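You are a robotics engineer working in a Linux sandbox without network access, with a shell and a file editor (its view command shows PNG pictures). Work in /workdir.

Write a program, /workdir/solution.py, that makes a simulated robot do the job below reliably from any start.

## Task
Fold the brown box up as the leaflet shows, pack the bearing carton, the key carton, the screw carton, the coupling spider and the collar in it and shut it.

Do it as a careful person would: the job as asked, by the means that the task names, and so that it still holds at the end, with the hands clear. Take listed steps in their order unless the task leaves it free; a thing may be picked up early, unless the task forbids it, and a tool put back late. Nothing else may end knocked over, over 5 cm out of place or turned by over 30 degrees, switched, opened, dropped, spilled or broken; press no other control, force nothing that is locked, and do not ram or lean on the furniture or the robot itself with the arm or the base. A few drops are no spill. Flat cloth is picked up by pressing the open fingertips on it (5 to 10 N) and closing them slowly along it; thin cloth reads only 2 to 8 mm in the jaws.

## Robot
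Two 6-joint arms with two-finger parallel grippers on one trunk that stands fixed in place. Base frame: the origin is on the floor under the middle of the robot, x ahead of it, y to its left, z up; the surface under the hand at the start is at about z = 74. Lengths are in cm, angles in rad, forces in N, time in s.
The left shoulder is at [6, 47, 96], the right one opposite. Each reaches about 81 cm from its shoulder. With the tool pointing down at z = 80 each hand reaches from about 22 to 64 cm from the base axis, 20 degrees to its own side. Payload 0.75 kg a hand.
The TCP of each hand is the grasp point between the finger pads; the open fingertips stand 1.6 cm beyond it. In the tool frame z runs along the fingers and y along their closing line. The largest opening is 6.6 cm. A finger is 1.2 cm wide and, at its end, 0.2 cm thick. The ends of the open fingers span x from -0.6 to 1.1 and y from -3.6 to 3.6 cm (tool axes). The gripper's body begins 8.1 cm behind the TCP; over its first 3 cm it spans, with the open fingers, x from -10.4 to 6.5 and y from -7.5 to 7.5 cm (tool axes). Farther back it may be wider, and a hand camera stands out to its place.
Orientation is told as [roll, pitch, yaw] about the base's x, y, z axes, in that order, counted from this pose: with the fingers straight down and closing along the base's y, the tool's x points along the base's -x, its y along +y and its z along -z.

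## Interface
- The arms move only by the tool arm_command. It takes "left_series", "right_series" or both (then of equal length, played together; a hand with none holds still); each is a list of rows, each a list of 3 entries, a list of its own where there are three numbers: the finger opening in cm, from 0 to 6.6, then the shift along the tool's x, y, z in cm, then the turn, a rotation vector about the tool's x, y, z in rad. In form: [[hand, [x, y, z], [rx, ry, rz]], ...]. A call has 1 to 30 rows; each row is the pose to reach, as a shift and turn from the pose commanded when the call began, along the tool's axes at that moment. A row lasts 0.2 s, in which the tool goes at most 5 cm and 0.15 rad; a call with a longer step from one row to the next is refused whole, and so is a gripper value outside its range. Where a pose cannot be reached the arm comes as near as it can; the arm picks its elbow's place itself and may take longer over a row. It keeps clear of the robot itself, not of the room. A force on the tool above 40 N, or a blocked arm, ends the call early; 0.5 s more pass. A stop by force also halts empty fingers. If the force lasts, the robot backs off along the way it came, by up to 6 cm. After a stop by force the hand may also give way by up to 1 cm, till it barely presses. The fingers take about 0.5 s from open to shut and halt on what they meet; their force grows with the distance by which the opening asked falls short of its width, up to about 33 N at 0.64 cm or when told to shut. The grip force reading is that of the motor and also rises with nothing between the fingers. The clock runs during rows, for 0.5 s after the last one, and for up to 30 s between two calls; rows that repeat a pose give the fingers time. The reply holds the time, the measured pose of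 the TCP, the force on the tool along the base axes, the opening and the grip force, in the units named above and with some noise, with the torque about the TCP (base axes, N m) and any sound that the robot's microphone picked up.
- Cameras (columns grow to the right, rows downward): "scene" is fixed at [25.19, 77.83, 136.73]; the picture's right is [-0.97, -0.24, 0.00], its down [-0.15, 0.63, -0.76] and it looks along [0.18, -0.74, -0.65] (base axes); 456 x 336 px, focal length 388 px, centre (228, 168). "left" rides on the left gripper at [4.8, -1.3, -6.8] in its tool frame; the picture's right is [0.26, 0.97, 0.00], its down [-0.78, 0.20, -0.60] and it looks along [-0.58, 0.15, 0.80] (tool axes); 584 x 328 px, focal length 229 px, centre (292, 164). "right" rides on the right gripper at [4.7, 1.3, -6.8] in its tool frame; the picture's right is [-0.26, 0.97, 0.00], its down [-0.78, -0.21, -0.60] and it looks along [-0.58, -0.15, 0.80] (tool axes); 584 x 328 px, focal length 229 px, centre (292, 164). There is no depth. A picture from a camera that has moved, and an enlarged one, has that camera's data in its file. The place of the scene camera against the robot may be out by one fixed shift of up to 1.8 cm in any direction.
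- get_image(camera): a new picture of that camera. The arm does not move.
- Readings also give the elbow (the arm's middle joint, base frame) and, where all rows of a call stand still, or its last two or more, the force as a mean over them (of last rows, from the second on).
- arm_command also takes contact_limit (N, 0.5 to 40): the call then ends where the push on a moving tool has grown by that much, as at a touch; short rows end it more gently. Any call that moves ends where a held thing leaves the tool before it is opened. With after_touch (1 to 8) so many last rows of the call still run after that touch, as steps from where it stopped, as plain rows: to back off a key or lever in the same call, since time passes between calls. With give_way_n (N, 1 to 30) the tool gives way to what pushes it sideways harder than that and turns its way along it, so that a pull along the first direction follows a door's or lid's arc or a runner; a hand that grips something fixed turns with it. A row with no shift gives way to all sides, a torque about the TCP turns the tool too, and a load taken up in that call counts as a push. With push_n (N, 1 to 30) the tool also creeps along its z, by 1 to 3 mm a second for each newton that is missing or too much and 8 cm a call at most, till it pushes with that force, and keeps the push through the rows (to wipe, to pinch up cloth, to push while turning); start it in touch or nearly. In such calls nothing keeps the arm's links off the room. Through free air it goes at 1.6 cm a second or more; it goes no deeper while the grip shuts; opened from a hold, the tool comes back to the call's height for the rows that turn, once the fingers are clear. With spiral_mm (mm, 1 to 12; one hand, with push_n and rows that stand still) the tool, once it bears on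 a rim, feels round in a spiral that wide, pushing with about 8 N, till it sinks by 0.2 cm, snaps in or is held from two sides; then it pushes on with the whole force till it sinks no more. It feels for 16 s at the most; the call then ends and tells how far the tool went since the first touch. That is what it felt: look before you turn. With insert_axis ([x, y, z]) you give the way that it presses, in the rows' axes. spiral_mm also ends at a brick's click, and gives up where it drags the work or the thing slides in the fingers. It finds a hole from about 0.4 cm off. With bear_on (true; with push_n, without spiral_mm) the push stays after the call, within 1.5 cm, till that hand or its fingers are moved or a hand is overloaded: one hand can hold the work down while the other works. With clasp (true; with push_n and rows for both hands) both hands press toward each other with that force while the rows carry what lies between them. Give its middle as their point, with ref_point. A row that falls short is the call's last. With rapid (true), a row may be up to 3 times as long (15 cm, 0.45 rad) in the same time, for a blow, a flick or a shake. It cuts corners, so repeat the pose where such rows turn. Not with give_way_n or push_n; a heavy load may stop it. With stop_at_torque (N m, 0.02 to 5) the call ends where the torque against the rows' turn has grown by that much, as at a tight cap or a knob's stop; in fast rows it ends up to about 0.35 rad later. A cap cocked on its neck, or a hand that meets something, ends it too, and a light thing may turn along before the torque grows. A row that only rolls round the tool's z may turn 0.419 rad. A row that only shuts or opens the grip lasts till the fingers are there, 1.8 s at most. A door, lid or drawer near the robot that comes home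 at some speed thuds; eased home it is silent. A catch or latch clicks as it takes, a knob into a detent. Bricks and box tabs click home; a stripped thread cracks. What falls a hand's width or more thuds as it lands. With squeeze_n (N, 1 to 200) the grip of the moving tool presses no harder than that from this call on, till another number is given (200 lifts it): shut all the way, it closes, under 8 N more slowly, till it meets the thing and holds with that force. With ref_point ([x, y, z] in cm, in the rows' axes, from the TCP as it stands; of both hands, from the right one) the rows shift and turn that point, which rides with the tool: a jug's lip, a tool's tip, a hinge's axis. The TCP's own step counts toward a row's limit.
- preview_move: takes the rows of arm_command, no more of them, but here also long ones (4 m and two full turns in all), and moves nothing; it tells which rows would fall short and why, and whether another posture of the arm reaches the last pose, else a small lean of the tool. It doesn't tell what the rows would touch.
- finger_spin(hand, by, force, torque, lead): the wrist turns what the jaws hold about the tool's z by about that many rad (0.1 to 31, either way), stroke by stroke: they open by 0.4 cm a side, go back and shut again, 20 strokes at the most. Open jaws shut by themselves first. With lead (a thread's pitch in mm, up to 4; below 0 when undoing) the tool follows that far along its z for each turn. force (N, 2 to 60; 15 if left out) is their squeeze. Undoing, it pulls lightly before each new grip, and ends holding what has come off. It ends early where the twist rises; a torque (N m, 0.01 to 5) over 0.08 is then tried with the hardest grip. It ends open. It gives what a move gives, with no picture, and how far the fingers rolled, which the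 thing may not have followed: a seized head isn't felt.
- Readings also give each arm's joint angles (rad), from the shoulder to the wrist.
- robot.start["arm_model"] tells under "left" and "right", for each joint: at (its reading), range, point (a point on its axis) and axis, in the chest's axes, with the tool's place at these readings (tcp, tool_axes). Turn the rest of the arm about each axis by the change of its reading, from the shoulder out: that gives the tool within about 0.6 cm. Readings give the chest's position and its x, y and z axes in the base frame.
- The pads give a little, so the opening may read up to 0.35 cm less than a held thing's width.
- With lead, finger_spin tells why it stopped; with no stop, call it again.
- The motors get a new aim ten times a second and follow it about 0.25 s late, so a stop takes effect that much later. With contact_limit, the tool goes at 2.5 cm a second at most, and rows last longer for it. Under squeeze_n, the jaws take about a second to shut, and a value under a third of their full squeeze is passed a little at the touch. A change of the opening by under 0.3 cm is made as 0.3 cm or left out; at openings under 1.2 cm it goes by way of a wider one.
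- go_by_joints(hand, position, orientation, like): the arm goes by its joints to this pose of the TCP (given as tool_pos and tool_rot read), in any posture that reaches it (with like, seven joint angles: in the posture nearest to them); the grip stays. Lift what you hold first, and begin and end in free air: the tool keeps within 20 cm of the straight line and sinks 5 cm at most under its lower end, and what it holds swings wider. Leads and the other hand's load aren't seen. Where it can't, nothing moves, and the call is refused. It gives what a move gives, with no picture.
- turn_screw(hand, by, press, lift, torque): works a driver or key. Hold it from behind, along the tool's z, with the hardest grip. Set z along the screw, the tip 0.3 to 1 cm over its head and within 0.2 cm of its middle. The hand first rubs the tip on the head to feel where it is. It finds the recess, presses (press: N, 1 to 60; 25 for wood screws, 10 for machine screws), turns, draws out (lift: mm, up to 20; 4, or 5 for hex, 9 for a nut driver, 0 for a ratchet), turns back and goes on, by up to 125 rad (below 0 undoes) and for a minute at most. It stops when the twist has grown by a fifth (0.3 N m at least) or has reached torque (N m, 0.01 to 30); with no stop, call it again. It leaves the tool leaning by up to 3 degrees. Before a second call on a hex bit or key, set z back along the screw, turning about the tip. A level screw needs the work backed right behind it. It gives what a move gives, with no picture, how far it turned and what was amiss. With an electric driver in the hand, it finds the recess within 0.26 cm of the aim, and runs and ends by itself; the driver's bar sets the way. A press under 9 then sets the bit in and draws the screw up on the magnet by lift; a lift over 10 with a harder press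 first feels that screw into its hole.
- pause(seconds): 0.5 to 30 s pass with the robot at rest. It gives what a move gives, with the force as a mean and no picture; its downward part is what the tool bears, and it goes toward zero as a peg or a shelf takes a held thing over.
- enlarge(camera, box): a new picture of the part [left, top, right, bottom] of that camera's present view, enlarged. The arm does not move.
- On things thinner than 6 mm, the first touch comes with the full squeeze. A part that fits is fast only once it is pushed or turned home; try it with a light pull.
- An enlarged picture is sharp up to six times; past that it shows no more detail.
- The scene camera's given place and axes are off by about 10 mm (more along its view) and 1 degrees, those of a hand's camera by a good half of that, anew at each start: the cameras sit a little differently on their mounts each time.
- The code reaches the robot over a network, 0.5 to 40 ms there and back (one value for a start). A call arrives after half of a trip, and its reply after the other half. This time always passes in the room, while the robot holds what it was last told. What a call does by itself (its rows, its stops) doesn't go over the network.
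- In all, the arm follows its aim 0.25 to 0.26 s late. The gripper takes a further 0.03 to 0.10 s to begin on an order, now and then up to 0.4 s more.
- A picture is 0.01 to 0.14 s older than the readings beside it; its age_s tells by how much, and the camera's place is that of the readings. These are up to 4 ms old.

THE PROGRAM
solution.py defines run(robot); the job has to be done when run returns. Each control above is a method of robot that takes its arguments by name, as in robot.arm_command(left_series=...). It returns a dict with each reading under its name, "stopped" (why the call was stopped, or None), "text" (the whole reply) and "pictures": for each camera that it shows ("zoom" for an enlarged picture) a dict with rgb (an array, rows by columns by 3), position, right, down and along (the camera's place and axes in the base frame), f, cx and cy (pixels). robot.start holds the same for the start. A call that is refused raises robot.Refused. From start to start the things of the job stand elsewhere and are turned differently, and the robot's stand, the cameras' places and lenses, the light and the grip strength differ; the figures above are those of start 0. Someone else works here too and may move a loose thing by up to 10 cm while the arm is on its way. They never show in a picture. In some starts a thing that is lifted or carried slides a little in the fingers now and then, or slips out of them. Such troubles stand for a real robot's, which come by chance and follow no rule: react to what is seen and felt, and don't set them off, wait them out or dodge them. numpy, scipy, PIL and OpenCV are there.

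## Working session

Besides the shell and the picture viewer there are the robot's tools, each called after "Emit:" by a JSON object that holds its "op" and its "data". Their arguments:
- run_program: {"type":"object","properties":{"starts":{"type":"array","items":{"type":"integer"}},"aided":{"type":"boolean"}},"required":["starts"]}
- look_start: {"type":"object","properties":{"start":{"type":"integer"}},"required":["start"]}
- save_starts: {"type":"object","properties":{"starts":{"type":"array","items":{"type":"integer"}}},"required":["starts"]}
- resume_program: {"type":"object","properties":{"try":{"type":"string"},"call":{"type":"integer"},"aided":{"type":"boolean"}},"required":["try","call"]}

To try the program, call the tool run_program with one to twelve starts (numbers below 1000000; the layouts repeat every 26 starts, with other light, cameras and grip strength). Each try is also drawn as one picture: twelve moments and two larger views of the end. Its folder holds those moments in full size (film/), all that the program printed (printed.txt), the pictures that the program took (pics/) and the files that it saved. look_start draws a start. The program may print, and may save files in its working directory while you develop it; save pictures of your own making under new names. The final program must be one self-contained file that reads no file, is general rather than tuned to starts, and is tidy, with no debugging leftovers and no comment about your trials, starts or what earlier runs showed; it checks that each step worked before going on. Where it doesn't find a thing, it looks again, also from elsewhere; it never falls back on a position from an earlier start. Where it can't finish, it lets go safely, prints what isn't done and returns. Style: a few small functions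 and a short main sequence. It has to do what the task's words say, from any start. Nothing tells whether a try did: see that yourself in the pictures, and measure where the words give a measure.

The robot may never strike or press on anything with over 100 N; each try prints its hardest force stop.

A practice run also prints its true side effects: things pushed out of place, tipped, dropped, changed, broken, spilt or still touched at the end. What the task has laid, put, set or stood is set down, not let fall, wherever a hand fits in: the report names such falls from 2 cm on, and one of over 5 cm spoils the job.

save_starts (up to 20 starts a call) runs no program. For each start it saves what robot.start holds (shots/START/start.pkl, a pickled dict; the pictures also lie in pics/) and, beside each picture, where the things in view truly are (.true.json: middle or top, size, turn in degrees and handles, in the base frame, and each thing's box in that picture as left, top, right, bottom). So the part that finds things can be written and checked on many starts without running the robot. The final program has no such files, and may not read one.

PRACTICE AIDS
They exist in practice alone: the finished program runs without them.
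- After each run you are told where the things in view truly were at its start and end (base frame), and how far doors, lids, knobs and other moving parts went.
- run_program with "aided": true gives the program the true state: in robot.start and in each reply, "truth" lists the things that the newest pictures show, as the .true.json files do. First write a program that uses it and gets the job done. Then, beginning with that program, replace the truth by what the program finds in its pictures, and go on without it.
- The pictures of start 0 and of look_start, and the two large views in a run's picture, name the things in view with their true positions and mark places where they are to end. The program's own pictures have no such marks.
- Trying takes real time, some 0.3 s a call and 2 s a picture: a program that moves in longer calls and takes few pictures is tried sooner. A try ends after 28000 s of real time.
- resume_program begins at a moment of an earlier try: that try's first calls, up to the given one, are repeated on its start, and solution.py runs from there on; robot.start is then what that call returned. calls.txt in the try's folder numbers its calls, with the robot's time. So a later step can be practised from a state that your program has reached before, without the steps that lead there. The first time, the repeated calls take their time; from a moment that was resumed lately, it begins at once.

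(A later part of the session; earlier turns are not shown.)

```bash
cd /workdir && cat src/40_crease.py src/50_walls.py
```

```text
# ------------------------------------------------------------------------------------ creasing

# For each panel: the box's place and leeway, the hand (0 on the lid's side), a point of the hinge,
# the way outward, its length, and the camera's side and the hand's tilt for lifting and swinging.
Layout = namedtuple('Layout', 'station hand hinge outward length lifting swinging')
LAYOUTS = {
    'near side': Layout((40.6, -8, 1), 1, (-8.15, -1.5), (-1, 0), 4.85, (0, -1, 10), (0, 1, -25)),
    'far side': Layout((33.3, -8.5, 1), 1, (8.15, -1.5), (1, 0), 4.85, (0, -1, 10), (0, 1, -25)),
    'inner wall': Layout((34, -8, 3), 1, (0, -14.12), (0, -1), 4.38, (-1, 0, 10), None),
    'far wing': Layout((34, -8, 1.5), 0, (7.7, 24), (1, 0), 4.1, (0, 1, 10), (0, -1, -22)),
    'near wing': Layout((40, -14, 1), 0, (-7.7, 24), (-1, 0), 4.1, (0, 1, 10), (0, -1, -18)),
    'flap': Layout((39, -14, 2), 0, (0, 29.75), (0, 1), 3.97, (1, 0, 10), (1, 0, 5)),
}


class Crease:
    """Poses of a hand that is open across a panel's hinge.

    Points and forces are (outward from the hinge, up from the table).
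    """

    def __init__(self, box, layout, stance):
        self.box, self.tilt = box, stance[2]
        self.hinge, self.camera = np.array([*layout.hinge, 0.0]), np.array([*stance[:2], 0.0])
        self.plane = np.array([[*layout.outward, 0.0], UP])

    def pose(self, point, roll, width=OPEN, push=(0, 0)):
        """The outer fingertip is at the point, and the hand is rolled in over the hinge."""
        across, square = np.array([[cos(roll), sin(roll)], [sin(roll), -cos(roll)]]) @ self.plane
        fingers = cos(self.tilt) * square - sin(self.tilt) * self.camera
        camera = cos(self.tilt) * self.camera + sin(self.tilt) * square
        tip = self.hinge + point @ self.plane - width / 2 * across - 0.45 * np.sign(self.tilt) * camera
        return self.box.pose(tip, fingers, camera, width, push @ self.plane)

    def outer_tip(self, pose):
        corner = pose.tip + 0.45 * np.sign(self.tilt) * pose.axes[:, 0]
        tips = corner + np.outer([-0.5, 0.5], pose.width * pose.axes[:, 1])
        return max((self.box.from_base(tips) - self.hinge) @ self.plane.T, key=lambda tip: tip[0])


def outside(fold, radius):
    """A point on a panel's outer face."""
    return radius * np.array([cos(fold), sin(fold)]) + CARD / 2 * np.array([sin(fold), 1 - cos(fold)])


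def pinch_up(rig, box, name, force):
    """Lifts a flat panel a little by one fingertip pressed against its edge.

    The other fingertip bears on the card behind the hinge and slides toward it meanwhile,
    so that its friction keeps up the pinch.
    """
    layout = LAYOUTS[name]
    arm, crease = rig.ends(box)[layout.hand], Crease(box, layout, layout.lifting)
    length, width = layout.length, layout.length + 0.9

    def standing(lift, gap=0.0, push=(-4, -force)):
        return crease.pose((length + gap, max(lift, 0)), bearing([width, lift - CARD]), width, push)

    def pinching(fold):
        span = outside(fold, length) + [0.1, 0.05 - CARD]
        pose = crease.pose(outside(fold, length), bearing(span), np.linalg.norm(span), (-6, -force))
        return pose._replace(width=length - min(0.3 * fold, 1.2))

    bring(rig, box, *layout.station, layout.hinge[1])
    approach(rig, box, arm, standing(-0.4, 0.7))
    rig.land(arm, standing(-0.4, 0.7))
    rig.move(arm, standing(-0.4, 0.7, (0, -1)), standing(-0.4, -0.7, (0, -1)), step=0.3)
    crease.hinge += (crease.outer_tip(arm.pose())[0] - length) * crease.plane[0]
    rig.move(arm, standing(-0.3))
    rig.move(arm, standing(0.05), swing=0.012)
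    rig.move(arm, pinching(0), squeeze_n=24, wait=3)
    rig.move(arm, *map(pinching, (1, 2, 3, 4, *range(6, 43, 3))), wait=8)
    rig.move(arm, crease.pose((length + 0.7, 2.0), 10), squeeze_n=200)
    box.folds[name] = 15


def swing_over(rig, box, name, pinned, most, force, lean=4):
    """Takes a lifted edge on the finger's face, swings the panel over and lets the crease set."""
    layout = LAYOUTS[name]
    arm, crease = rig.ends(box)[layout.hand], Crease(box, layout, layout.swinging)

    def pushing(fold, push=5.0):
        roll, width = np.interp(fold, [40, 130], [-4, -lean]), np.interp(fold, [60, 120], [OPEN, 2.5])
        if fold < 80:
            depth = np.interp(fold, [14, 45], [0.9, 1.1]) * np.array([cos(80), sin(80)])
            return crease.pose(outside(fold, layout.length) - depth, roll, width, (-push, 0))
        return crease.pose(outside(fold, layout.length - 1.1), roll, width, (-push * sin(fold), push * cos(fold)))

    def beside():
        return crease.pose((layout.length + 0.7, 0), -4)

    bring(rig, box, *layout.station[:2], 2.5, layout.hinge[1])
    pin(rig, box, rig.ends(box)[1 - layout.hand], *pinned)
    approach(rig, box, arm, beside())
    rig.land(arm, beside())
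    rig.move(arm, shifted(beside(), 0.1 * UP), *map(pushing, np.linspace(12, 40, 8)))
    rig.move(arm, *map(pushing, np.linspace(45, 90, 8)))
    rig.move(arm, *map(pushing, np.linspace(95, most, 8)), pushing(most, force))
    rig.robot.pause(seconds=10)
    rig.move(arm, *[pushing(fold, 0) for fold in np.linspace(most, 80, 6)], crease.pose((2, 9), -4), wait=0)
    box.folds[name] = 0.6 * most


def lift_edge(rig, box, name):
    forces = [19, 17, 21, 14] * 3
    until(rig, box, f'lift the {name}', lambda: box.folds[name] > 9,
          lambda: pinch_up(rig, box, name, forces.pop(0)), (name,), len(forces))


def fold_up(rig, box, name, wanted, swings):
    """Folds a panel till it stays at the wanted angle, by these swings, each firmer than the last."""
    lift_edge(rig, box, name)
    until(rig, box, f'fold the {name}', lambda: box.folds[name] > wanted,
          lambda: swing_over(rig, box, name, *swings.pop(0)),
          tuple(other for other in PANELS if carried_by(other, name)), len(swings))


def fold_sides(rig, box):
    for name, u in (('near side', 1), ('far side', -1)):
        fold_up(rig, box, name, 87, [(((u, 3), -36, -1), 150, force) for force in (17, 20, 23, 24)])


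def fold_lid_edges(rig, box):
    pinned = (0, 17.5), 36, 1
    for name, most in (('far wing', 147), ('near wing', 152)):
        fold_up(rig, box, name, 86, [(pinned, most + more, 8) for more in (0, 5, 10, 10)])
    fold_up(rig, box, 'flap', 54, [(pinned, most, 6, 20) for most in (108, 114, 120, 120)])

# --------------------------------------------------------------------------------------- walls

# For each ear: the box's place and leeway, and where and how the other hand holds it down.
EARS = {
    'far back ear': ((32.8, -7.8, 1.1), ((0, -11.5), 15, 1)),
    'far front ear': ((33, -8, 2), ((0, 15), -10, -1)),
    'near back ear': ((37.3, -7, 1.5), ((0, -11.5), 25, 1)),
    'near front ear': ((37.3, -7, 1.8), ((0, 15), -10, -1)),
}


def turn_ear(rig, box, arm, where, end):
    """Takes an ear between the fingers and turns it in, far enough to spring back square."""
    s, name = (1 if where == 'far' else -1), f'{where} {end} ear'
    start = box.folds[name] if box.folds[name] > 20 else -20
    along = np.array([0, 1 if end == 'back' else -1, 0])
    fingers = np.array([0.05, -0.08, 0]) * (name == 'far back ear') - UP

    def astride(fold, side, width, camera):
        rising, inward = np.array([s * cos(side), 0, sin(side)]), np.array([-s * sin(side), 0, cos(side)])
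        ear = cos(fold) * along + sin(fold) * inward
        tip = [8.15 * s, 0, -0.6] + 8.32 * along + 3.5 * rising + 4.2 * ear
        return box.pose(tip, fingers, camera * ear, width)

    def path(camera):
        turning = [astride(fold, 88, 0, camera) for fold in np.linspace(max(start, 0), 154, 16)]
        return [astride(start, box.folds[where + ' side'], OPEN, camera)._replace(axes=turning[0].axes),
                *turning]

    camera = min((1, -1), key=lambda c: max(abs(arm.joints(pose)[5]) for pose in path(c)))
    approach(rig, box, arm, path(camera)[0])
    first, shut, *poses = path(camera)
    rig.move(arm, first, shut._replace(width=2), shut, step=1.5, squeeze_n=20, wait=3)
    check_card(arm, 'ear')
    rig.move(arm, *poses, swing=0.1, wait=20)
    rig.move(arm, *[astride(fold, 87, 2.5 * (fold < 125), camera) for fold in range(145, 84, -15)],
             swing=0.14, wait=0, squeeze_n=200)
    rig.rise(arm, 9)
    box.folds[name] = 82


def fold_ear(rig, box, name):
    def step():
        (station, pinned), (where, end, _) = EARS[name], name.split()
        arm, other = rig.ends(box)[::1 if end == 'back' else -1]
        bring(rig, box, *station)
        pin(rig, box, other, *pinned, 16)
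        turn_ear(rig, box, arm, where, end)

    until(rig, box, f'turn in the {name}', lambda: box.folds[name] > 55, step, (name,))


def at_front(box, v, z, roll, width, finger, push=NO_PUSH):
    """The hand rolled toward the front wall, with its inner (1) or outer (-1) fingertip at v, z."""
    across = np.array([0, cos(roll), sin(roll)])
    return box.pose([0, v, z] - finger * width / 2 * across, [0, sin(roll), -cos(roll)], [-1, 0, 0], width, push)


def raise_front(rig, box, arm):
    """Slides one finger under the lifted edge and swings the front wall up on it."""
    path = [(-20.0, 0.15), (-18.0, 0.15), (-16.5, 1.8)]
    path += [(-8.65 - 7.3 * cos(angle), 7.3 * sin(angle)) for angle in range(25, 106, 10)]
    approach(rig, box, arm, at_front(box, *path[0], 45, OPEN, -1), 12)
    poses = [at_front(box, v, z, 45, OPEN, -1) for v, z in path]
    rig.land(arm, shifted(poses[0], -0.05 * UP))
    for i in range(0, 12, 3):
        rig.move(arm, *poses[i:i + 3], step=1.0)
    rig.move(arm, at_front(box, -13, 6.5, 45, OPEN, -1), at_front(box, -22, 6.5, 45, OPEN, -1))


def rolling(box, fold):
    """The inner fingertip pushes the inner wall over, near its top at first so that this folds too."""
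    top, radius = min(0.8 * fold, 85), np.interp(fold, [0, 60, 100, 150], [0.6, 1.1, 2.1, 3.9])
    v = -8.65 + 0.66 * sin(top) + radius * sin(fold) - 0.15 * cos(fold)
    z = 4.96 + 0.66 * cos(top) + radius * cos(fold) + 0.15 * sin(fold)
    roll = np.interp(fold, [30, 140], [45, 0])
    push = 20 / (radius + 0.66) * np.array([0, max(cos(fold), 0), -sin(fold)])
    return at_front(box, v, z, roll, 3.5 if fold < 80 else (v + 8.7) / cos(roll), 1, push)


def roll_front(rig, box, arm):
    """Stands the front wall against the ears and rolls the inner wall over them."""
    poses = [at_front(box, -8.65 - 6.5 * cos(angle), 6.5 * sin(angle), 45, 3.2, 1) for angle in range(38, 89, 10)]
    rig.move(arm, at_front(box, -18, 5, 45, 3.2, 1))
    rig.move(arm, *poses, step=1.0)
    for start in range(0, 150, 30):
        rig.move(arm, *[rolling(box, fold) for fold in range(start + 3, start + 31, 3)])


def reroll_front(rig, box, arm):
    """Takes a half-rolled front wall between the fingers and rolls it in again."""
    approach(rig, box, arm, at_front(box, -14, 2.8, 35, OPEN, -1), 12)
    rig.move(arm, at_front(box, -14, 2.8, 35, OPEN, -1), at_front(box, -8.8, 3.3, 35, OPEN, -1), step=0.7)
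    rig.move(arm, *[rolling(box, fold) for fold in range(75, 151, 3)], step=0.3)


def seat_front(rig, box, arm):
    """Works the foot of the inner wall toward the front wall."""
    for roll in (0, 8, 0, -8, -16):
        rig.move(arm, at_front(box, -8.3, 1.5, roll, 0, 1), wait=2)
    rig.move(arm, *[at_front(box, 0.06 * roll - 7.07, 1.3, roll, 1.5, 1, -5 * UP) for roll in (-18, -2)], swing=0.02)
    rig.move(arm, at_front(box, -8.3, 1.9, 0, 3, 0), wait=4)
    box.folds.update({'front wall': 90, 'wall top': 85, 'inner wall': 95})


def press_home(rig, box, arm):
    """Presses the rolled wall down, so that its tabs go fully into their slots."""
    def on_top(height, force):
        return box.pose([0, -8.15, height], -UP, [0, -1, 0], 5, -force * UP)

    approach(rig, box, arm, on_top(6, 0))
    rig.move(arm, on_top(6, 0))
    for force in (0, 8, 16, 24):
        rig.move(arm, on_top(5.1, force), step=0.4)
    rig.move(arm, on_top(6, 0), shifted(on_top(10, 0), box.axes @ [0, -5, 0]))
    box.folds.update({'wall top': 90 if rig.clicks else 40, 'inner wall': 90})


def lock_front(rig, box):
    back, front = rig.ends(box)
    if box.folds['front wall'] < 10:
        lift_edge(rig, box, 'inner wall')
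    bring(rig, box, 36, -8 if box.lid_side > 0 else 2, 2.5)  # clear of the tools on the left
    pin(rig, box, back, (0, 7), -22, -1)
    if box.folds['front wall'] < 35:
        raise_front(rig, box, front)
    else:
        rig.hover(front, at_front(box, -18, 5, 45, 3.2, 1), 12)
    half_rolled = box.folds['wall top'] + box.folds['inner wall'] > 70
    (reroll_front if half_rolled else roll_front)(rig, box, front)
    seat_front(rig, box, front)
    press_home(rig, box, front)


def fold_box(rig, box):
    fold_sides(rig, box)
    lift_edge(rig, box, 'inner wall')
    for name in EARS:
        fold_ear(rig, box, name)
    until(rig, box, 'lock the front wall', lambda: rig.clicks >= 2 and box.folds['front wall'] > 80,
          partial(lock_front, rig, box), ('front wall', 'inner wall'))
    fold_lid_edges(rig, box)
```

```bash
cd /workdir && cat src/60_parts.py src/70_pack.py src/80_lid.py src/90_main.py
```

```text
# --------------------------------------------------------------------------------------- parts

def blueness(light, warmth, green):
    return np.maximum(-1.2 - 1.3 * warmth, -2.5 * light * (warmth + 0.45) - 0.6)


def greenness(light, warmth, green):
    return np.minimum(2.3 * green * np.maximum(1.3 * light, 1) - 0.25, -2 * warmth)


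def orangeness(light, warmth, green):
    return np.minimum(1.6 * light * warmth - 0.2, 1.2 - 5 * np.abs(green))


def redness(light, warmth, green):
    return -0.5 - 2 * green


def blackness(light, warmth, green):
    """Blackened steel is dark, or violet where it shines."""
    dark = 0.8 - 1.8 * light - 3 * np.abs(green + 0.08) * (light > 0.2) - np.maximum(warmth + 0.25, 0)
    violet = np.minimum(11 * (0.12 * warmth - green) - 0.3, 0.8 - 3 * np.abs(warmth + 0.48))
    return np.maximum(dark, np.minimum(violet, 1.3 - light))


# A part's shape is a bar of this size, repeated at each turn after which it looks the same. Then
# its width in the fingers, its place (u, v) in the box, the fingers' line there, and its colour.
Part = namedtuple('Part', 'bar symmetry width slot closing colour')
PARTS = {
    'bearing carton': Part((5.2, 5.2, 1.8), 90, 5.2, (-2.9, 4.4), (1, 0, 0), blueness),
    'key carton': Part((5.6, 3.6, 1.8), 180, 3.6, (0.0, -3.8), (1, 0, 0), greenness),
    'screw carton': Part((5.0, 4.0, 2.0), 180, 4.0, (3.5, 4.5), (1, 0, 0), orangeness),
    'coupling spider': Part((4.4, 1.0, 1.6), 60, 4.2, (-4.6, -1.6), (0, 1, 0), redness),
    'collar': Part((3.9, 1.1, 1.6), 30, 4.0, (4.5, -1.6), (0, 1, 0), blackness),
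}


def bars(name):
    """The corners of the bars that make up a part, from the middle of its foot."""
    corners = np.array(list(product((-0.5, 0.5), (-0.5, 0.5), (0, 1)))) * PARTS[name].bar
    return np.array([corners @ about_z(np.radians(yaw)) for yaw in range(0, 180, PARTS[name].symmetry)])


BARS = {name: bars(name) for name in PARTS}


def part_corners(name, place):
    return BARS[name] @ about_z(np.radians(place[3])).T + place[:3]


def ground_at(box, point):
    """The height of the card or the table under a point."""
    u, v, _ = box.from_base(point)
    return TABLE + CARD * (abs(u) < 8.2 and -8.7 < v < 30)


def in_work_area(x, y):
    """Whether a place is within reach and not among the other job's things on the left."""
    return 20 < x < 78 and -54 < y < np.interp(x, [33, 50], [28, 54])


def fit_part(view, name, place, blob):
    """Lays a part's shape over a blob of its colour; returns how well it fits, and its place."""
    covered = filled(view.shape, [view.grid[blob]])
    votes = cv2.GaussianBlur(np.float32(~view.fingers * (1.6 * covered + 0.6 * blob - 1)), (0, 0), 1.2)

    def shape(other):
        return filled(view.shape, view.pixels(part_corners(name, other)))

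    turns = range(0, PARTS[name].symmetry, 15)
    for step in (0.8, 0.5, 0.3, 0.2, 0.1, 0.05):
        changes = product((0, -step, step), (0, -step, step), [0], turns if step > 0.3 else (0, -20 * step, 20 * step))
        place = max((place + change for change in changes), key=lambda other: votes[shape(other)].sum())
    drawn = shape(place)
    spill = (blob & ~grown(drawn, 2)).sum() / blob.sum()
    unseen = sample(view.fingers, view.pixels(part_corners(name, place)), True).mean()
    coloured = blob[drawn].mean() / (0.33 if name.endswith('carton') else 0.6)
    return min(covered[drawn].mean(), coloured) - 2 * spill - unseen, place


def spot_part(view, box, name):
    """How well the best match of a part in this view fits, and its place (x, y, z, yaw)."""
    colour, height = PARTS[name].colour(view.light, view.warmth, view.green), PARTS[name].bar[2]
    matches = [(0, None)]
    for threshold in (-0.3, -0.15, 0, 0.2, 0.4):
        labels = ndimage.label(grown(grown((colour > threshold) & ~view.fingers, 1), -1))[0]
        for number in np.flatnonzero(np.bincount(labels[colour > 0.25])[1:] > 40) + 1:
            blob = labels == number
            middle = view.on_level(view.grid[blob].mean(0), TABLE + height / 2)
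            place = np.array([*middle[:2], ground_at(box, middle), 0])
            size = filled(view.shape, view.pixels(part_corners(name, place))).sum()
            nearby = in_work_area(*middle[:2]) and np.linalg.norm(middle - view.eye) < 46
            if nearby and 0.2 * size < blob.sum() < 1.6 * size:
                matches.append(fit_part(view, name, place, blob))
    return max(matches, key=lambda match: match[0])


# ------------------------------------------------------------------------------------- packing

SEARCH_POINTS = [(57, 16), (57, -12), (57, 32), (57, -28), (57, 2), (66, -16), (66, 16), (46, 28), (46, -24),
                 (52, 44), (52, -40), (46, 6), (46, -6), (32, 16), (32, -24), (32, 1), (32, -1)]
GRIP_HEIGHT = 0.45


def find_parts(rig, box):
    """Looks into the box and over the table till all parts are found; returns their places."""
    best = dict.fromkeys(PARTS, (0, None))
    for x, y in (box.place[:2], *SEARCH_POINTS):
        unsure = [name for name in PARTS if best[name][0] < 0.86]
        if unsure:
            arm, other = rig.arms[::1 if y > 0 else -1]
            rig.travel({arm: overlooking(arm, [x, y, TABLE], 30), other: resting(other)})
            view = take_view(rig, arm)
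            for name in unsure:
                best[name] = max(best[name], spot_part(view, box, name), key=lambda match: match[0])
    return {name: place for name, (quality, place) in best.items() if quality > 0.75}


def wall_distance(box, points):
    """How far these points are, seen from above, from the standing panels."""
    rim = box.to_base(box.folded(EDGES[0]))
    return cKDTree(rim[rim[:, 2] > TABLE + 3, :2]).query(np.array(points)[:, :2])[0]


def wall_room(box, pose):
    """The gap between the fingers and the walls, at the height of the rim."""
    corners = FINGER[:8] + [0, pose.width / 2, 0] - FINGERTIP
    fingers = box.from_base(pose.tip + np.array([corners, corners * [1, -1, 1]]) @ pose.axes.T)
    low, high = fingers[:, :4], fingers[:, 4:]
    beyond = np.abs(low + (high - low) * (5 - low[..., 2:]) / (high - low)[..., 2:])[..., :2].max(2) - 8.15
    return (-beyond if ground_at(box, pose.tip) > TABLE else beyond).min()


def hand_corners(pose):
    """The outermost points of the hand: its bracket, its camera and the ends of its rail."""
    return pose.tip + np.array([[-11.5, 0, -11], [6.5, 0, -9], [0, 7.5, -10], [0, -7.5, -10]]) @ pose.axes.T


def part_distance(name, place, points):
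    beyond = np.abs((points - place[:3]) @ about_z(np.radians(place[3])))[:, :2]
    return np.linalg.norm(np.maximum(beyond - [PARTS[name].bar[0] / 2, PARTS[name].width / 2], 0), axis=1)


def gripping(tip, heading, lean, camera, width):
    """The fingers on both sides of the heading and leaning toward it; camera is 1 for ahead."""
    ahead = np.array([cos(heading), sin(heading), 0])
    y, z = camera * np.cross(ahead, UP), sin(lean) * ahead - cos(lean) * UP
    return Pose(np.array(tip, float), np.c_[np.cross(y, z), y, z], width)


def backed_off(pose, distance):
    return shifted(pose, -distance * pose.axes[:, 2])


def setting_down(box, arm, name, grip):
    """The cost and the pose of the best way to set a part, held by this grip, in its place."""
    part, pitch, choices = PARTS[name], np.degrees(np.arcsin(grip.axes[2, 0])), [(np.inf, grip)]
    tip, across = box.to_base([*part.slot, CARD + GRIP_HEIGHT]), bearing(box.axes @ part.closing)
    for tilt, side, skew in product(range(-9, 10, 3), (90, -90), (0, -15, 15, -30, 30) if part.symmetry < 90 else [0]):
        pose = gripping(tip, across + side + skew, pitch + tilt, 1, part.width)
        if arm.reaches(pose, 0.04) and arm.reaches(shifted(pose, 7 * UP), 0.04):
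            room = min(0.4, wall_room(box, pose), *np.max(hand_corners(pose)[:, ::2] - [STAND_FRONT, STAND_TOP], 1) - 2)
            choices.append((2 * abs(tilt) + 40 * (0.4 - room), pose._replace(width=0)))
    return min(choices, key=lambda choice: choice[0])


def best_grip(rig, box, name, places):
    """The cost, arm and pose of the handiest grip; there is no arm if the part is too far off."""
    part, place, choices = PARTS[name], places[name], [(np.inf, None, None)]
    for arm, heading, camera in product(rig.arms, place[3] + np.arange(0, 360, part.symmetry), (1, -1)):
        for lean in range(0, 17, 4):
            pose = gripping(place[:3] + GRIP_HEIGHT * UP, heading, lean, camera, min(part.width + 1.8, OPEN))
            if arm.reaches(pose, 0.05) and arm.reaches(backed_off(pose, 9), 0.05):
                tips = pose.tip + np.outer([-0.5, 0.5], pose.width * pose.axes[:, 1])
                room = min([1.2, wall_room(box, pose) + 0.5]
                           + [part_distance(other, places[other], tips).min() for other in set(places) - {name}])
                overhang = max(hand_corners(pose)[0, 0] - place[0] - 7, 0)
                cost = lean + 50 * (1.2 - room) + 10 * overhang + setting_down(box, arm, name, pose)[0]
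                choices.append((cost, arm, pose))
    return min(choices, key=lambda choice: choice[0])


def slide_nearer(rig, name, place):
    """Draws a far part into easy reach under the fingertips."""
    top = place[:3] + PARTS[name].bar[2] * UP
    arm, other = sorted(rig.arms, key=lambda arm: np.linalg.norm(top - arm.shoulder))
    goal = np.array([50.0, 16.0 * arm.side, top[2]])
    poses = [gripping(top + 0.2 * UP, bearing(top - arm.shoulder), lean, -1, 2.6) for lean in range(0, 45, 2)]
    pose = next((pose for pose in poses if arm.reaches(pose, 0.03)), poses[-1])
    push = 5 * unit(goal - top) - 12 * UP
    rig.travel({other: resting(other)})
    rig.hover(arm, pose, 6)
    rig.move(arm, shifted(pose, UP), wait=0)
    rig.move(arm, pose, pose._replace(push=-12 * UP), step=0.4)
    rig.move(arm, pose._replace(push=push), shifted(pose, goal - top)._replace(push=push), step=1.0)


def pick_up(rig, box, arm, name, place, grip):
    """Takes a last look at a part and grips it; returns the grip as it was made."""
    part, other = PARTS[name], rig.arms[arm.side > 0]
    rig.travel({other: resting(other)})
    above = backed_off(grip, 8.5)._replace(width=OPEN)
    rig.hover(arm, above, above.tip[2] - TABLE)
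    quality, seen = spot_part(take_view(rig, arm), box, name)
    if quality < 0.5 or np.linalg.norm(seen[:2] - place[:2]) > 2:
        raise Failed(f'the {name} is not where it was')
    twist = (seen[3] - place[3] + part.symmetry / 2) % part.symmetry - part.symmetry / 2
    grip = Pose(seen[:3] + GRIP_HEIGHT * UP, about_z(np.radians(twist) * (name != 'collar')) @ grip.axes, grip.width)
    rig.move(arm, backed_off(grip, 6), backed_off(grip, 2.5), wait=0)
    rig.move(arm, grip, step=0.7)
    rig.move(arm, grip._replace(width=0), squeeze_n=16, wait=4)
    if not 1.5 < arm.width < part.width + 0.6:
        raise Failed(f'the {name} is not in the fingers')
    return grip


def carry(rig, box, arm, pose):
    """Carries a part to above this pose, no higher than the other parts and the walls demand."""
    steps = [arm.aim, *arm.by_joints(pose)]
    heights = TABLE + np.interp(wall_distance(box, [step.tip for step in steps]), [6, 11], [7.0, 3.5])
    heights = np.maximum.accumulate(heights)
    rig.play({arm: arm.straight([shifted(step, (z - step.tip[2]) * UP) for step, z in zip(steps, heights)], 2, 0.12)})
    rig.restate(arm)


def put_in(rig, box, arm, name, grip):
    """Sets the part that is held by this grip down in its place in the box."""
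    held, arm.laden = arm.width, True
    pose = setting_down(box, arm, name, grip)[1]
    carry(rig, box, arm, pose)
    if arm.width < 1:
        raise Failed(f'the {name} slipped out of the fingers')
    rig.move(arm, shifted(pose, 2 * UP), wait=0)
    rig.move(arm, pose, step=0.5)
    arm.laden = False
    rig.move(arm, pose._replace(width=held + 0.6), squeeze_n=200, wait=2)


def in_place(box, name, place):
    """Whether a part lies in its own place, clear of where the wings and the flap go in."""
    u, v, _ = box.from_base(part_corners(name, place)).T
    clear = -7.6 < u.min() and u.max() < 7.25 and -7.55 < v.min()
    return clear and np.linalg.norm(box.from_base(place[:3])[:2] - PARTS[name].slot) < 1.3


def pack(rig, box):
    """Puts the parts in, the handiest first, and looks at all of them after each."""
    places, packed, tried = {}, set(), []

    def all_in():
        places.clear()
        places.update(find_parts(rig, box))
        for name, place in places.items():
            (packed.add if in_place(box, name, place) else packed.discard)(name)
        return packed == set(PARTS)

    def step():
        loose = [name for name in places if name not in packed]
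        if not loose:
            raise Failed('not found: ' + ', '.join(set(PARTS) - packed))
        astray = [name for name in loose if places[name][2] > TABLE]
        grips = {name: best_grip(rig, box, name, places) for name in astray or loose}
        name = min(grips, key=lambda name: grips[name][0])
        arm, grip = grips[name][1:]
        tried.append(name)
        if arm is None or not astray and tried.count(name) % 4 == 0:
            slide_nearer(rig, name, places[name])
        else:
            put_in(rig, box, arm, name, pick_up(rig, box, arm, name, places[name], grip))
            packed.add(name)

    bring_between_hands(rig, box, 1)
    until(rig, box, 'pack the parts', all_in, step, tries=20)


# ----------------------------------------------------------------------------------------- lid

def on_lid(angle, reach, depth):
    """A point so far along the lid and under it, when it has swung up from the table by the angle."""
    wall = min(angle, 90)
    return np.array([0, 8.65 + 4.8 * cos(wall) + reach * cos(angle) - depth * sin(angle),
                     0.15 + 4.8 * sin(wall) + reach * sin(angle) + depth * cos(angle)])


def steady(rig, box, arm):
    """Holds the box down by its far wall."""
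    def astride():
        return box.pose([8.15, -3.5, 3.3], [0, sin(32), -cos(32)], [0, 1, 0], 2.4)

    approach(rig, box, arm, astride())
    rig.move(arm, astride(), astride()._replace(width=0), wait=4)
    check_card(arm, 'wall')
    rig.move(arm, astride()._replace(width=0, push=-6 * UP))


def withdraw(rig, box, arm):
    """Lets go of the wall and clears the way for the lid."""
    pose = shifted(arm.aim, 0)._replace(width=2.4)
    rig.move(arm, pose, wait=3)
    rig.move(arm, backed_off(pose, 4), shifted(pose, box.axes @ [0, -15, 8]))


def raise_back(rig, box):
    """Lifts back wall and lid by the rear of a wing, far enough to stay up."""
    def holding(angle, width=0):
        return box.pose(on_lid(angle, 6.0, 2.0) - [7.7, 0, 0], [0, sin(angle / 3), -cos(angle / 3)],
                        [0, 1, 0], width, 3 * np.array([0, cos(angle + 45), sin(angle + 45)]) * (angle > 0))

    back, front = rig.ends(box)
    bring_between_hands(rig, box, 1.8)
    steady(rig, box, front)
    approach(rig, box, back, holding(0, 3))
    rig.move(back, holding(0, 3), holding(0), squeeze_n=15, wait=4)
    check_card(back, 'wing')
    rig.move(back, *map(holding, range(5, 71, 5)))
    rig.robot.pause(seconds=5)
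    rig.move(back, holding(55), holding(40), holding(40, 3), squeeze_n=200, wait=3)
    rig.rise(back, 18)
    withdraw(rig, box, front)
    box.folds['back wall'] = 23


def behind_lid(box, angle):
    """One fingertip behind the lid, with the lid's end between the open fingers.

    While the lid is low, the hand keeps to its far corner, away from the tools beside the mat.
    """
    lean, aside = np.interp(angle, [40, 90], [50, 33]), np.interp(angle, [40, 100], [1, 0])
    slope, depth = max(angle, 86 - lean), np.interp(angle, [50, 100, 150], [4.0, 2.3, 3.5])
    tip = on_lid(angle, 16.4, -0.15) - depth * np.array([0, cos(slope), sin(slope)])
    tip[::2] = 5.3 * aside, max(tip[2], 0.5)
    across = np.array([0, cos(lean), -sin(lean)])
    return box.pose(tip - OPEN / 2 * across, [-0.3 * aside, -sin(lean), -cos(lean)], [-1, 0, 0], OPEN)


def spanning(box, front, rear, push=NO_PUSH):
    """The two fingertips at these points, one behind the other along v."""
    across = rear - front
    return box.pose((front + rear) / 2, [0, across[2], -across[1]], [-1, 0, 0], np.linalg.norm(across), push)


def backing(box, angle, gap=0.0):
    """One fingertip on the lid near its hinge and the other behind the back wall."""
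    front, v = on_lid(angle, 5.5, -0.15), 8.8 + gap
    return spanning(box, front, np.array([0, v, front[2] - np.sqrt(OPEN ** 2 - (v - front[1]) ** 2)]))


def tucking(box, angle, fold, reach, push):
    """One fingertip on the lid near its end and the other so far along the flap."""
    on_flap = on_lid(angle, 16.3 + reach * cos(fold) + 0.15 * sin(fold), reach * sin(fold) - 0.15 * cos(fold))
    return spanning(box, on_flap, on_lid(angle, 13.5, -0.15), np.array([0, push, 0]))


def lid_angle(box):
    return box.folds['back wall'] + box.folds['lid']


def swing_lid(rig, box):
    """Pushes the lid over from behind and ends with that hand across its hinge."""
    back, front = rig.ends(box)
    start = min(lid_angle(box) - 5, 135)
    end = box.folded({name: np.array([[0, 29.75, 0]]) for name in PANELS})[list(PANELS).index('lid')]
    offset = box.axes @ (end - on_lid(lid_angle(box), 16.3, 0))

    def pushing(angle):
        return shifted(behind_lid(box, angle), offset * np.interp(angle - start, [5, 35], [1, 0]))

    if start < 70:
        steady(rig, box, front)
    beyond = shifted(pushing(start), box.axes @ [0, 5 * cos(start + 8), 5 * sin(start + 8)])
    rig.hover(back, beyond, max(20, end[2] + 8))
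    rig.move(back, beyond, pushing(start))
    if start < 70:
        rig.move(back, *map(pushing, np.linspace(start, 100, 10)), step=1.0)
        withdraw(rig, box, front)
    rig.move(back, *map(pushing, np.linspace(start if start >= 70 else 100, 140, 7)), step=1.0)
    rig.move(back, *[spanning(box, on_lid(145, reach + 6.5, -0.8), on_lid(145, reach, -0.15))
                     for reach in (12, 8, 4, 0)], step=1.0)
    rig.move(back, backing(box, 148, 1.2), backing(box, 152, 0.2), step=0.7)


def tuck_flap(rig, box, arm):
    """Bends the flap under, far enough to pass behind the front wall, and lowers it in."""
    start = np.clip(lid_angle(box) - 1, 158, 165)
    rig.hover(arm, tucking(box, start, 50, 3, 0), 18)
    for fold, push in ((50, 0), (65, 0), (80, 3), (95, 6), (110, 9), (120, 10)):
        rig.move(arm, tucking(box, start + 0.2 * push, fold, 3, push), step=0.6)
    for stage in ((168, 117, 3, 10), (171, 112, 3, 10), (174, 108, 2.4, 8), (175, 100, 1.8, 4)):
        rig.move(arm, tucking(box, *stage), step=0.5)
    rig.move(arm, spanning(box, on_lid(174, 19.5, -0.6), on_lid(174, 13.5, -0.15)), step=0.6)


def press_lid(rig, box, arm):
    """Presses the lid down with one fingertip till the other meets the top of the front wall."""
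    for height, force in ((6.8, 0), (6.0, 5), (5.1, 10)):
        rig.move(arm, box.pose([0, -6.6, height], -UP, [-1, 0, 0], 3.5, -force * UP), step=0.4)
        if arm.pose().tip[2] > TABLE + height + 0.5:
            raise Failed('the lid does not go down')


def close_lid(rig, box):
    back, front = rig.ends(box)
    if lid_angle(box) < 171:
        swing_lid(rig, box)
        tuck_flap(rig, box, front)
        press_lid(rig, box, front)
        rig.move(back, shifted(back.aim, box.axes @ [0, 2, 2]), shifted(back.aim, box.axes @ [0, 6, 8]))
    else:
        rig.hover(front, box.pose([0, -6.6, 7], -UP, [-1, 0, 0], 3.5), 12)
        press_lid(rig, box, front)
    rig.robot.pause(seconds=5)
    box.folds.update({'back wall': 88, 'lid': 92, 'flap': 88})


def shut(rig, box):
    hinges = 'back wall', 'lid'
    until(rig, box, 'raise the back wall', lambda: lid_angle(box) > 14, partial(raise_back, rig, box), hinges)
    until(rig, box, 'shut the lid', lambda: lid_angle(box) > 174 and box.folds['flap'] > 80,
          partial(close_lid, rig, box), hinges)


# ---------------------------------------------------------------------------------------- main

def run(robot):
    rig = Rig(robot)
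    jobs = {'folding the box': fold_box, 'packing the parts': pack, 'shutting the lid': shut}
    try:
        box = calibrate(rig)
        look(rig, box)
        for job in list(jobs):
            jobs[job](rig, box)
            del jobs[job]
    except (Failed, robot.Refused) as trouble:
        let_go(rig)
        print(f'Gave up: {trouble}. Not done: {", ".join(jobs)}.')
```

```bash
cd /workdir && cat dev/mk.py; ls dev; cat sum oo; cat dev/t7.py; cat dev/ed.py
```

```text
"""mk.py experiment [run-prefix checkpoint]"""
import sys,glob,base64,pickle
src=''.join(open(f).read() for f in sorted(glob.glob('/workdir/src/*.py')))
if len(sys.argv)>1:
    res=None
    if len(sys.argv)>3:
        f=sorted(glob.glob(f'/workdir/runs/{sys.argv[2]}*/cp_{sys.argv[3]}.pkl'),key=len)[0]; res=base64.b64encode(open(f,'rb').read()); print('resume',f.split('/')[-2],'call',pickle.load(open(f,'rb'))['n'])
    src+=open('/workdir/dev/h.py').read()+f'RESUME={res!r}\n'+open('/workdir/dev/t0.py').read()+open(f'/workdir/dev/{sys.argv[1]}.py').read()
open('/workdir/solution.py','w').write(src.rstrip('\n')+'\n')
an.py
cl.py
cols.py
e1.py
e2.py
e3.py
e4.py
e5.py
e6.py
e7.py
e8.py
e9.py
ed.py
geo.py
h.py
inbox.py
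kin.py
lay.py
lib0.py
mk.py
mock.py
one.py
pk.py
plan.py
recal.py
relook.py
show.py
t0.py
t1.py
t2.py
t3.py
t4.py
t5.py
t6.py
t7.py
tparts.py
v.py
#!/bin/bash
# short digest of a run
p=${1:-$(ls runs | tail -1 | cut -c1-3)}
for d in runs/$p*; do echo "== $d $(grep CHECK $d/out.txt | cut -d' ' -f3 | tr '\n' ' ')"
grep -E 'LOOK.*[a-z] -?[0-9]+/' $d/out.txt | sed -e 's/ trim .*//' -e 's/.* err [^ ]* [^ ]* [^ ]* //' -e 's/ [nf]fe .* [nf]be .*//' -e 's/?//g' | tr '\n' ','; echo
grep -E 'While|   at |PARTS .|FAIL|LOOK 0.[0-8]|Error|File' $d/out.txt | sed -e 's/While trying to //' -e 's/"pick_up:c,p=[^"]*", //' -e 's/ (the readings.*//' -e 's/the force on the tool passed its limit//' -e 's/ trim .*//' | cut -c1-170 | head -${2:-14}
grep -E 'SLIDE|PUT' $d/out.txt | awk '{printf "%s %s %s %s; ", $2=="PUT"?"":"slide",$3,$2=="PUT"?$6:$4,$2=="PUT"?$7:$5}'; echo; done
#!/bin/sh
p=${1:-$(ls runs | tail -1 | cut -c1-3)}
for d in $(ls -d runs/$p 2>/dev/null || ls -d runs/$p*); do echo == $d; grep -v CHECK $d/out.txt | grep -E "${2:-.}" | sed -e 's/ trim .*//' -e 's/While trying to //' -e 's/"pick_up:c,p=[^"]*", //' | cut -c1-${3:-170}; done
LAST='lid'
def sub(f,a,b):
    import glob; f=glob.glob('/workdir/src/'+f+'*')[0] if f[0].isdigit() else f
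    s=open(f).read(); assert s.count(a)==1,(f,a,s.count(a)); open(f,'w').write(s.replace(a,b))
def redef(f,name,text):
    """replace a def/class/method by name"""
    import glob,re; f=glob.glob('/workdir/src/'+f+'*')[0]; s=open(f).read()
    m=list(re.finditer(r'^( *)(def|class) '+name+r'\b',s,re.M)); assert len(m)==1,(name,len(m)); m=m[0]
    e=re.compile(r'\n+(?=^ {0,%d}\S)|\n*\Z'%len(m[1]),re.M).search(s,m.end())
    open(f,'w').write(s[:m.start()]+text.strip('\n')+s[e.start():] if text else s[:m.start()]+s[e.end():])
```

```bash
cd /workdir && cat dev/h.py dev/t0.py dev/mock.py dev/inbox.py
```

```text
# ================= dev harness =================
import sys, pickle, base64, traceback, time, inspect
np.set_printoptions(precision=2, suppress=True, linewidth=200)
def F(v,n=1): return ' '.join(f'%.{n}f'%a for a in v)
SHORT={'front wall':'fw','wall top':'wt','inner wall':'iw','back wall':'bw','lid':'lid','flap':'flap','far side':'fs','near side':'ns','far front ear':'ffe','near front ear':'nfe','far back ear':'fbe','near back ear':'nbe','far wing':'fwg','near wing':'nwg'}
class Spy:
    def __init__(s,robot):
        s.r=robot; s.start=robot.start; s.n=0; s.true={}; s.place=None; s.side=1; s.things={}; s.shown={}; s.fresh=set(); s.verbose=True; s.rig=None; s.log=[]; s.tilt=0; s.pics=[]; s.box=None; s.full=MOCK or open('full.txt','w')
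        s.scene=robot.start.get('pictures',{}).get('scene'); s.note(robot.start)
    def note(s,r):
        th={t['name']:t for t in r.get('truth',[])}; s.things.update(th); s.fresh=set()
        if 'brown box' in th:
            b=th['brown box']; c=np.array(b['centre']); num=0; s.tilt=b['tilt']
            for n,d in(('back wall',8.65j),('front wall',-8.65j),('left side',-8.15),('right side',8.15)):
                if 'brown box '+n in th: num+=complex(*(np.array(th['brown box '+n]['pivot'])-c)[:2])*np.conj(d)
            y=np.degrees(np.angle(num)) if num else b['yaw']; s.side=1 if abs(y)<90 else -1
            s.place=np.array([c[0],c[1],(y+90)%180-90]); s.fresh.add('floor')
        for k,t in th.items():
            if k.startswith('brown box ') and 'now' in t:
                k=k[10:].replace('lid wing','wing').replace('lid flap','flap').replace('right','far' if s.side>0 else 'near').replace('left','near' if s.side>0 else 'far'); s.true[k]=t['now']; s.fresh.add(k)
    def news(s):
        o=[f'{SHORT[k]}={v:.0f}' for k,v in s.true.items() if abs(v-s.shown.get(k,0))>1.9]
        s.shown.update({k:v for k,v in s.true.items() if abs(v-s.shown.get(k,0))>1.9})
        if s.place is not None and np.abs((s.place-s.shown.get('place',0))*[1,1,.3]).max()>.25: s.shown['place']=s.place; o.append('@'+F(s.place))
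        if s.tilt>1: o.append(f'tilt{s.tilt}')
        return ' '.join(o)
    def __getattr__(s,name):
        def call(**k):
            r=getattr(s.r,name)(**k); s.n+=1; s.note(r)
            if name=='get_image' and k['camera']!='scene' and not MOCK:
                a=s.rig.arms[k['camera']=='right']; fr=inspect.stack(0)[1:]; b=next((f.frame.f_locals['box'] for f in fr if f.frame.f_locals.get('box')),None)
                s.pics.append(dict(n=s.n,hand=a.name,truth=r.get('truth'),pic={k_:v for k_,v in r['pictures'][a.name].items() if k_!='rgb'},arm={k_:v for k_,v in a.__dict__.items() if k_!='aim'},box=b and (b.place.copy(),b.lid_side,dict(b.folds)),true=(s.place,s.side,dict(s.true),set(s.fresh)),by=[f.function for f in fr[1:5]]))
            if name=='arm_command':
                st=[f for f in inspect.stack(0)[1:] if f.function not in('play','move','travel')][0]; o=[]
                for a in s.rig.arms:
                    a.read(r)
                    if a.name+'_series' in k: o.append(f"{a.name[0]} e[{F(a.pose().tip-a.aim.tip)}] F[{F(a.force,0)}] w{a.width:.2f} g{a.grip:.0f}")
                extra=[l[:150] for l in r['text'].split('\n') if not l.startswith(('clock','left_','right_','chest','left joints','right joints','stops so far'))]
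                s.log.append((s.n,st.function,[tuple(a.pose()) for a in s.rig.arms],dict(s.true),s.place,s.side))
                line=' '.join([str(s.n),st.function,*o,s.news(),*extra])
                if not MOCK:
                    print(line,file=s.full,flush=True)
                    if st.function in LOUD: print(line)
            return r
        return call
    def zoom(s,P,half=16):
        p=s.scene;d=np.array(P)-p['position'];z=d@p['along'];x=(d@p['right'])/z*p['f']+p['cx'];y=(d@p['down'])/z*p['f']+p['cy'];k=half/z*p['f']
        return s.enlarge(camera='scene',box=[max(0,int(x-k*1.357)),max(0,int(y-k)),min(456,int(x+k*1.357)),min(336,int(y+k))])
def checkpoint(rig,box,tag,**more):
    s=rig.robot; print('CHECKPOINT',tag,s.n)
    if not MOCK: pickle.dump(dict(n=s.n,arms=[{k:(tuple(v) if k=='aim' else v) for k,v in a.__dict__.items()} for a in rig.arms],box=box.__dict__,more=more,spy={k:s.__dict__[k] for k in('true','place','side','shown','things')},scene={k:v for k,v in s.scene.items() if k!='rgb'}),open(f'cp_{tag}.pkl','wb'))
def run(robot):
    global MOCK
    MOCK=robot.__class__.__name__=='Mock'; out=sys.stdout
    if not MOCK: sys.stdout=open('out.txt','w',buffering=1)
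    spy=Spy(robot); box=None; st=RESUME and pickle.loads(base64.b64decode(RESUME))
    if st:
        rig=Rig.__new__(Rig); rig.robot=spy; rig.arms=[Arm.__new__(Arm) for _ in 'lr']; rig.clicks=0
        for a,d in zip(rig.arms,st['arms']): a.__dict__.update(d); a.aim=Pose(*a.aim); a.laden=False
        box=Box([0,0,0],1); box.__dict__.update(st['box']); spy.__dict__.update(st['spy']); spy.n=st['n']; spy.scene=st['scene']; spy.more=st['more']
        if MOCK: robot.put(rig.arms)
    else: rig=Rig(spy)
    spy.rig=rig; spy.verbose=not MOCK
    if MOCK: robot.spy=spy
    try: trial(rig,box,spy)
    except Failed as e: print("FAILED",e,[f.name for f in traceback.extract_tb(e.__traceback__)])
    except Exception: print(traceback.format_exc()[-700:])
    finally:
        sys.stdout=out
        if not MOCK: pickle.dump(spy.log,open('log.pkl','wb')); pickle.dump(spy.pics,open('pics.pkl','wb'))
def wrap(name,after):
    f=globals()[name]
    def g(rig,box,*a,**k):
        before=box.place.copy(); r=f(rig,box,*a,**k)
        if not MOCK: after(rig.robot,rig,box,before,r,*a)
        elif name=='find_parts' and len(r)<5: print(rig.robot.n,'missing',set(PARTS)-set(r))
        return r
    globals()[name]=g
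def _look(s,rig,box,before,r,*loose):
    print(s.n,'LOOK %.2f @'%r,F(box.place),'err',F(box.place-s.place,2),*[f"{SHORT[k]} {box.folds[k]:.0f}/{s.true.get(k,0):.0f}{'' if k in s.fresh else '?'}" for k in loose],'trim',F([a.trim for a in rig.arms],2))
wrap('look',_look)
wrap('glance',lambda s,rig,box,before,r,arm:print('   glance',arm.name[0],inspect.stack(0)[3].function,'%.2f %d'%r,'d',F(box.place-before,2)) if r[0]<.7 or np.abs((box.place-before)*[1,1,.3]).max()>.2 else None)
def s_sides(rig,box): look(rig,box); fold_sides(rig,box)
def s_ears(rig,box): lift_edge(rig,box,'inner wall'); [fold_ear(rig,box,w) for w in EARS]
def s_front(rig,box): until(rig, box, 'lock the front wall', lambda: rig.clicks >= 2 and box.folds['front wall'] > 80, partial(lock_front, rig, box), ('front wall', 'inner wall')); print('clicks',rig.clicks)
def s_wings(rig,box): fold_lid_edges(rig,box)
def s_pack(rig,box): pack(rig,box)
def s_lid(rig,box): shut(rig,box)
STAGES=['cal','sides','ears','front','wings','pack','lid']; LAST='lid'; LOUD=()
def trial(rig,box,spy):
    spy.verbose=False; todo=STAGES[STAGES.index(spy.more['stage'] if box else 'cal')+1:STAGES.index(LAST)+1]
    if not box:
        box=calibrate(rig); checkpoint(rig,box,'cal',stage='cal')
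    for st in todo: globals()['s_'+st](rig,box); checkpoint(rig,box,st,stage=st)

def _parts(s,rig,box,before,r):
    o=[]
    for k in PARTS:
        t=s.things.get(k); m=PARTS[k].symmetry
        if k not in r: o.append(k[:3]+' MISSING '+F(t['centre']))
        elif t:
            e=np.r_[r[k][:2]-t['centre'][:2]-(box.place-s.place)[:2],((r[k][3]-t['yaw']+m/2)%m-m/2)*(k!='collar')/10]
            if np.abs(e).max()>.55 or t['tilt']>3: o.append(k[:3]+' err '+F(e)+f" tilt{t['tilt']}")
    print(s.n,'PARTS',*o)
wrap('find_parts',_parts)
wrap('put_in',lambda s,rig,box,before,r,arm,k,g:print(s.n,'PUT',k[:3],arm.name[0],'off',F(Box(s.place,s.side).from_base(np.array(s.things[k]['centre']))[:2]-PARTS[k].slot),'yaw',s.things[k]['yaw']))
wrap('pick_up',lambda s,rig,box,before,r,arm,k,*a:print(s.n,'PICK',k[:3],'w %.2f'%arm.width))

_let_go=let_go
def let_go(rig):
    print('   at',rig.robot.n,[f'{f.name}:{f.line[:60]}' for f in traceback.extract_tb(sys.exc_info()[2]) if f.name not in('until','g','step','play','move','travel')][-2:]); _let_go(rig)

_slide=slide_nearer
def slide_nearer(rig,name,place,*a): print(rig.robot.n,'SLIDE',name[:3],F(place)); _slide(rig,name,place,*a)
_pick=pick_up
def pick_up(rig,box,arm,name,place,grip):
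    c,p=setting_down(box,arm,name,grip); print(rig.robot.n,'FETCH',name[:3],arm.name[0],F(place),'pitch %.0f -> %.0f cost %.0f'%(*np.degrees(np.arcsin([grip.axes[2,0],p.axes[2,0]])),c)); return _pick(rig,box,arm,name,place,grip)
"""kinematic dry run of solution.py"""
import sys,pickle,runpy,inspect; sys.path.insert(0,'/workdir/dev')
from lib0 import *
from geo import gripper,cloud,cKDTree
CL={w:cloud(gripper(w),1.) for w in range(8)}
from lay import load
COLS={'bearing carton':(30,70,160),'key carton':(40,120,65),'screw carton':(215,110,40),'coupling spider':(200,45,40),'collar':(28,27,30)}
class Mock:
    def __init__(s,n):
        s.start=pickle.load(open(f'/workdir/shots/{n}/start.pkl','rb'));s.start['truth']=[];s.q={h:joints(s.start,h) for h in SIDE};s.w={h:6.6 for h in SIDE}
        th=load(n);b=th['brown box'];s.box=g['Box']([*b['centre'][:2],(b['yaw']+90)%180-90],1 if abs(b['yaw'])<90 else -1)
        th.setdefault('coupling spider',dict(centre=[57,-3,74.8],yaw=0,size=[4.4,4.4,1.6]))
        s.parts={k:[np.array(th[k]['centre']),th[k]['yaw'],np.array(th[k]['size'])] for k in COLS}
    def put(s,arms):
        for a in arms: s.q[a.name]=ik(a.name,*a.told);a.mount=a.mount*0;a.offsets=a.offsets*0;a.card_shade=np.array([165,.47,.06])
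    def state(s):
        r=dict(s.start);r['text']='clock'+' heard: click'*any(f.function=='press_home' for f in inspect.stack(0))
        for h in SIDE:
            p,R=fk(h,s.q[h]);g=-SIDE[h];r[h+'_tool_pos']=p;r[h+'_tool_rot']=to_rpy(R);r[h+'_joint angles']=np.insert(s.q[h]*[g,1,1,g,1,g],2,0);r[h+'_width']=max(s.w[h],.2)
        return r
    def arm_command(s,**k):
        for h in SIDE:
            if h+'_series' in k:
                P=fk(h,s.q[h]);P_w=s.w[h];w,d,a=k[h+'_series'][-1];s.q[h]=iknear(h,P[0]+P[1]@d,P[1]@rv(a),s.q[h]);s.w[h]=w;Q=fk(h,s.q[h])
                for v in s.parts.values():
                    t=P[0]+P[1]@TIP;e=t-v[0]
                    if w<2.7 and np.hypot(*e[:2])<1.6 and e[2]<1.7:
                        m=Q[0]+Q[1]@TIP-t
                        if P_w>1 and w<.1: s.w[h]=v[2][1];v[0]=v[0]+m;v[1]+=np.degrees(lg(Q[1]@P[1].T)[2])
                        else: v[0]=v[0]+m*[1,1,0]
                    elif np.hypot(*e[:2])<1.6: v[0][2]=min(v[0][2],74.3+v[2][2]/2)
        return s.state()
    def pause(s,**k): return s.state()
    enlarge=go_by_joints=pause
    def get_image(s,camera):
        if camera=='scene': return {'text':''}
        import cv2
        p=dict(s.start['pictures'][camera]);a,A=fk(camera,joints(s.start,camera));b,B=fk(camera,s.q[camera])
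        for k in('right','down','along'): p[k]=B@A.T@p[k]
        p['position']=b+B@A.T@(p['position']-a);M=np.c_[p['right'],p['down'],p['along']]
        fr=inspect.stack(0)[1:]
        if not any(f.function=='calibrate' for f in fr): s.box=next((f.frame.f_locals['box'] for f in fr if f.frame.f_locals.get('box')),s.box)
        im=np.zeros((328,584,3),np.uint8);im[:]=(108,116,126)
        def fill(P,c):
            d=(P-p['position'])@M;x=d[:,:2]/np.maximum(d[:,2:],.5)*p['f']+[p['cx']-.5,p['cy']-.5];big=np.zeros((984,1752),np.uint8)
            cv2.fillConvexPoly(layer,cv2.convexHull(((x*3+1)*16).astype(np.int32)),c,shift=4)
        layer=cv2.resize(im,None,fx=3,fy=3)
        for P in np.split(s.box.to_base(s.box.folded(g['CORNERS'])),g['CORNER_SPLITS']): fill(P,(200,170,122))
        for k,(c,yaw,size) in s.parts.items():
            for P in g['part_corners'](k,np.array([*(c-[0,0,size[2]/2]),yaw])): fill(P,COLS[k])
        for P in gripper(s.w[camera])[:2]: fill(P@B.T+b,(25,25,25))
        p['rgb']=cv2.resize(layer,(584,328),interpolation=cv2.INTER_AREA);return {'text':'','pictures':{camera:p}}
KEY=float(sys.argv[2]) if len(sys.argv)>2 else 41.5
g=runpy.run_path('/workdir/solution.py');play=g['Rig'].play
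def check(rig,paths,**k):
    if rig.robot.n>int(sys.argv[3] if len(sys.argv)>3 else 1150): sys.exit('too long')
    worst=[99,99,9,99,0,99]
    for a in rig.arms: a.trim=0
    for i in range(max(map(len,paths.values()))):
        C=[]
        for a in rig.arms:
            p=paths[a][min(i,len(paths[a])-1)] if a in paths else a.aim;c=CL[int(round(max(0,p.width)))];C.append((c-TIP)@p.axes.T+p.tip)
            if a in paths:
                worst[0]=min(worst[0],np.maximum(C[-1][:,0]-18,C[-1][:,2]-83.3).min());worst[3]=min(worst[3],C[-1][c[:,2]<-7,2].min()-74);q=a.joints(p)-a.offsets;worst[2]=min(worst[2],q[4]);worst[4]=max(worst[4],q[1]);worst[5]=min(worst[5],*[np.linalg.norm(np.maximum(np.abs(C[-1]-[x,KEY,z])-h,0),axis=1).min() for x,z,h in((30.5,84.6,[.8,3.6,.8]),(30.5,80,[.4,.4,5]),(30.5,76.1,[3,3,2.1]),(47.5,75.5,[9.5,5,1.5]))])
        worst[1]=min(worst[1],cKDTree(C[0]).query(C[1][::2],distance_upper_bound=5)[0].min())
    if worst[0]<2.5 or worst[1]<2 or worst[2]<.22 or worst[3]<1.2 or worst[4]>1.17 or worst[5]<2: print('call',rig.robot.n+1,[f.function for f in inspect.stack(0)[1:6] if f.function not in('play','move','travel')][:2],'platform %.1f hands %.1f q5 %.2f body z %.1f q2 %.2f key %.1f'%tuple(worst))
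    return play(rig,paths,**k)
g['Rig'].play=check
_pl=g['press_lid']
def pl(*a):
    try: _pl(*a)
    except g['Failed']: pass
_pl.__globals__['press_lid']=pl
g['run'](Mock(int(sys.argv[1])))
import sys; sys.path.insert(0,'/workdir/dev')
from v import *
ims=[]
for run,ns in eval(sys.argv[1]):
    P=load_run(glob.glob(f'/workdir/runs/{run}')[0])
    for n in ns:
        p=next(p for p in P if p['n']>=n); v=view_of(p); b=Box(*p['box'][:2]); im=np.ascontiguousarray(np.uint8(255*(v.rgb/255)**.8)); o=[]
        for name in PARTS:
            q,pl=spot_part(v,b,name)
            if pl is not None and q>.3:
                o.append('%s %.2f %s'%(name[:3],q,pl[:2])); cv2.polylines(im,[cv2.convexHull(np.int32(x)) for x in v.pixels(part_corners(name,pl))[:3]],True,(255,255,0))
        print(run,p['n'],p['hand'],p['by'][0],*o); ims.append(im[:,100:484] if len(sys.argv)>2 else im)
sheet(ims,3 if len(sys.argv)>2 else 2)
```

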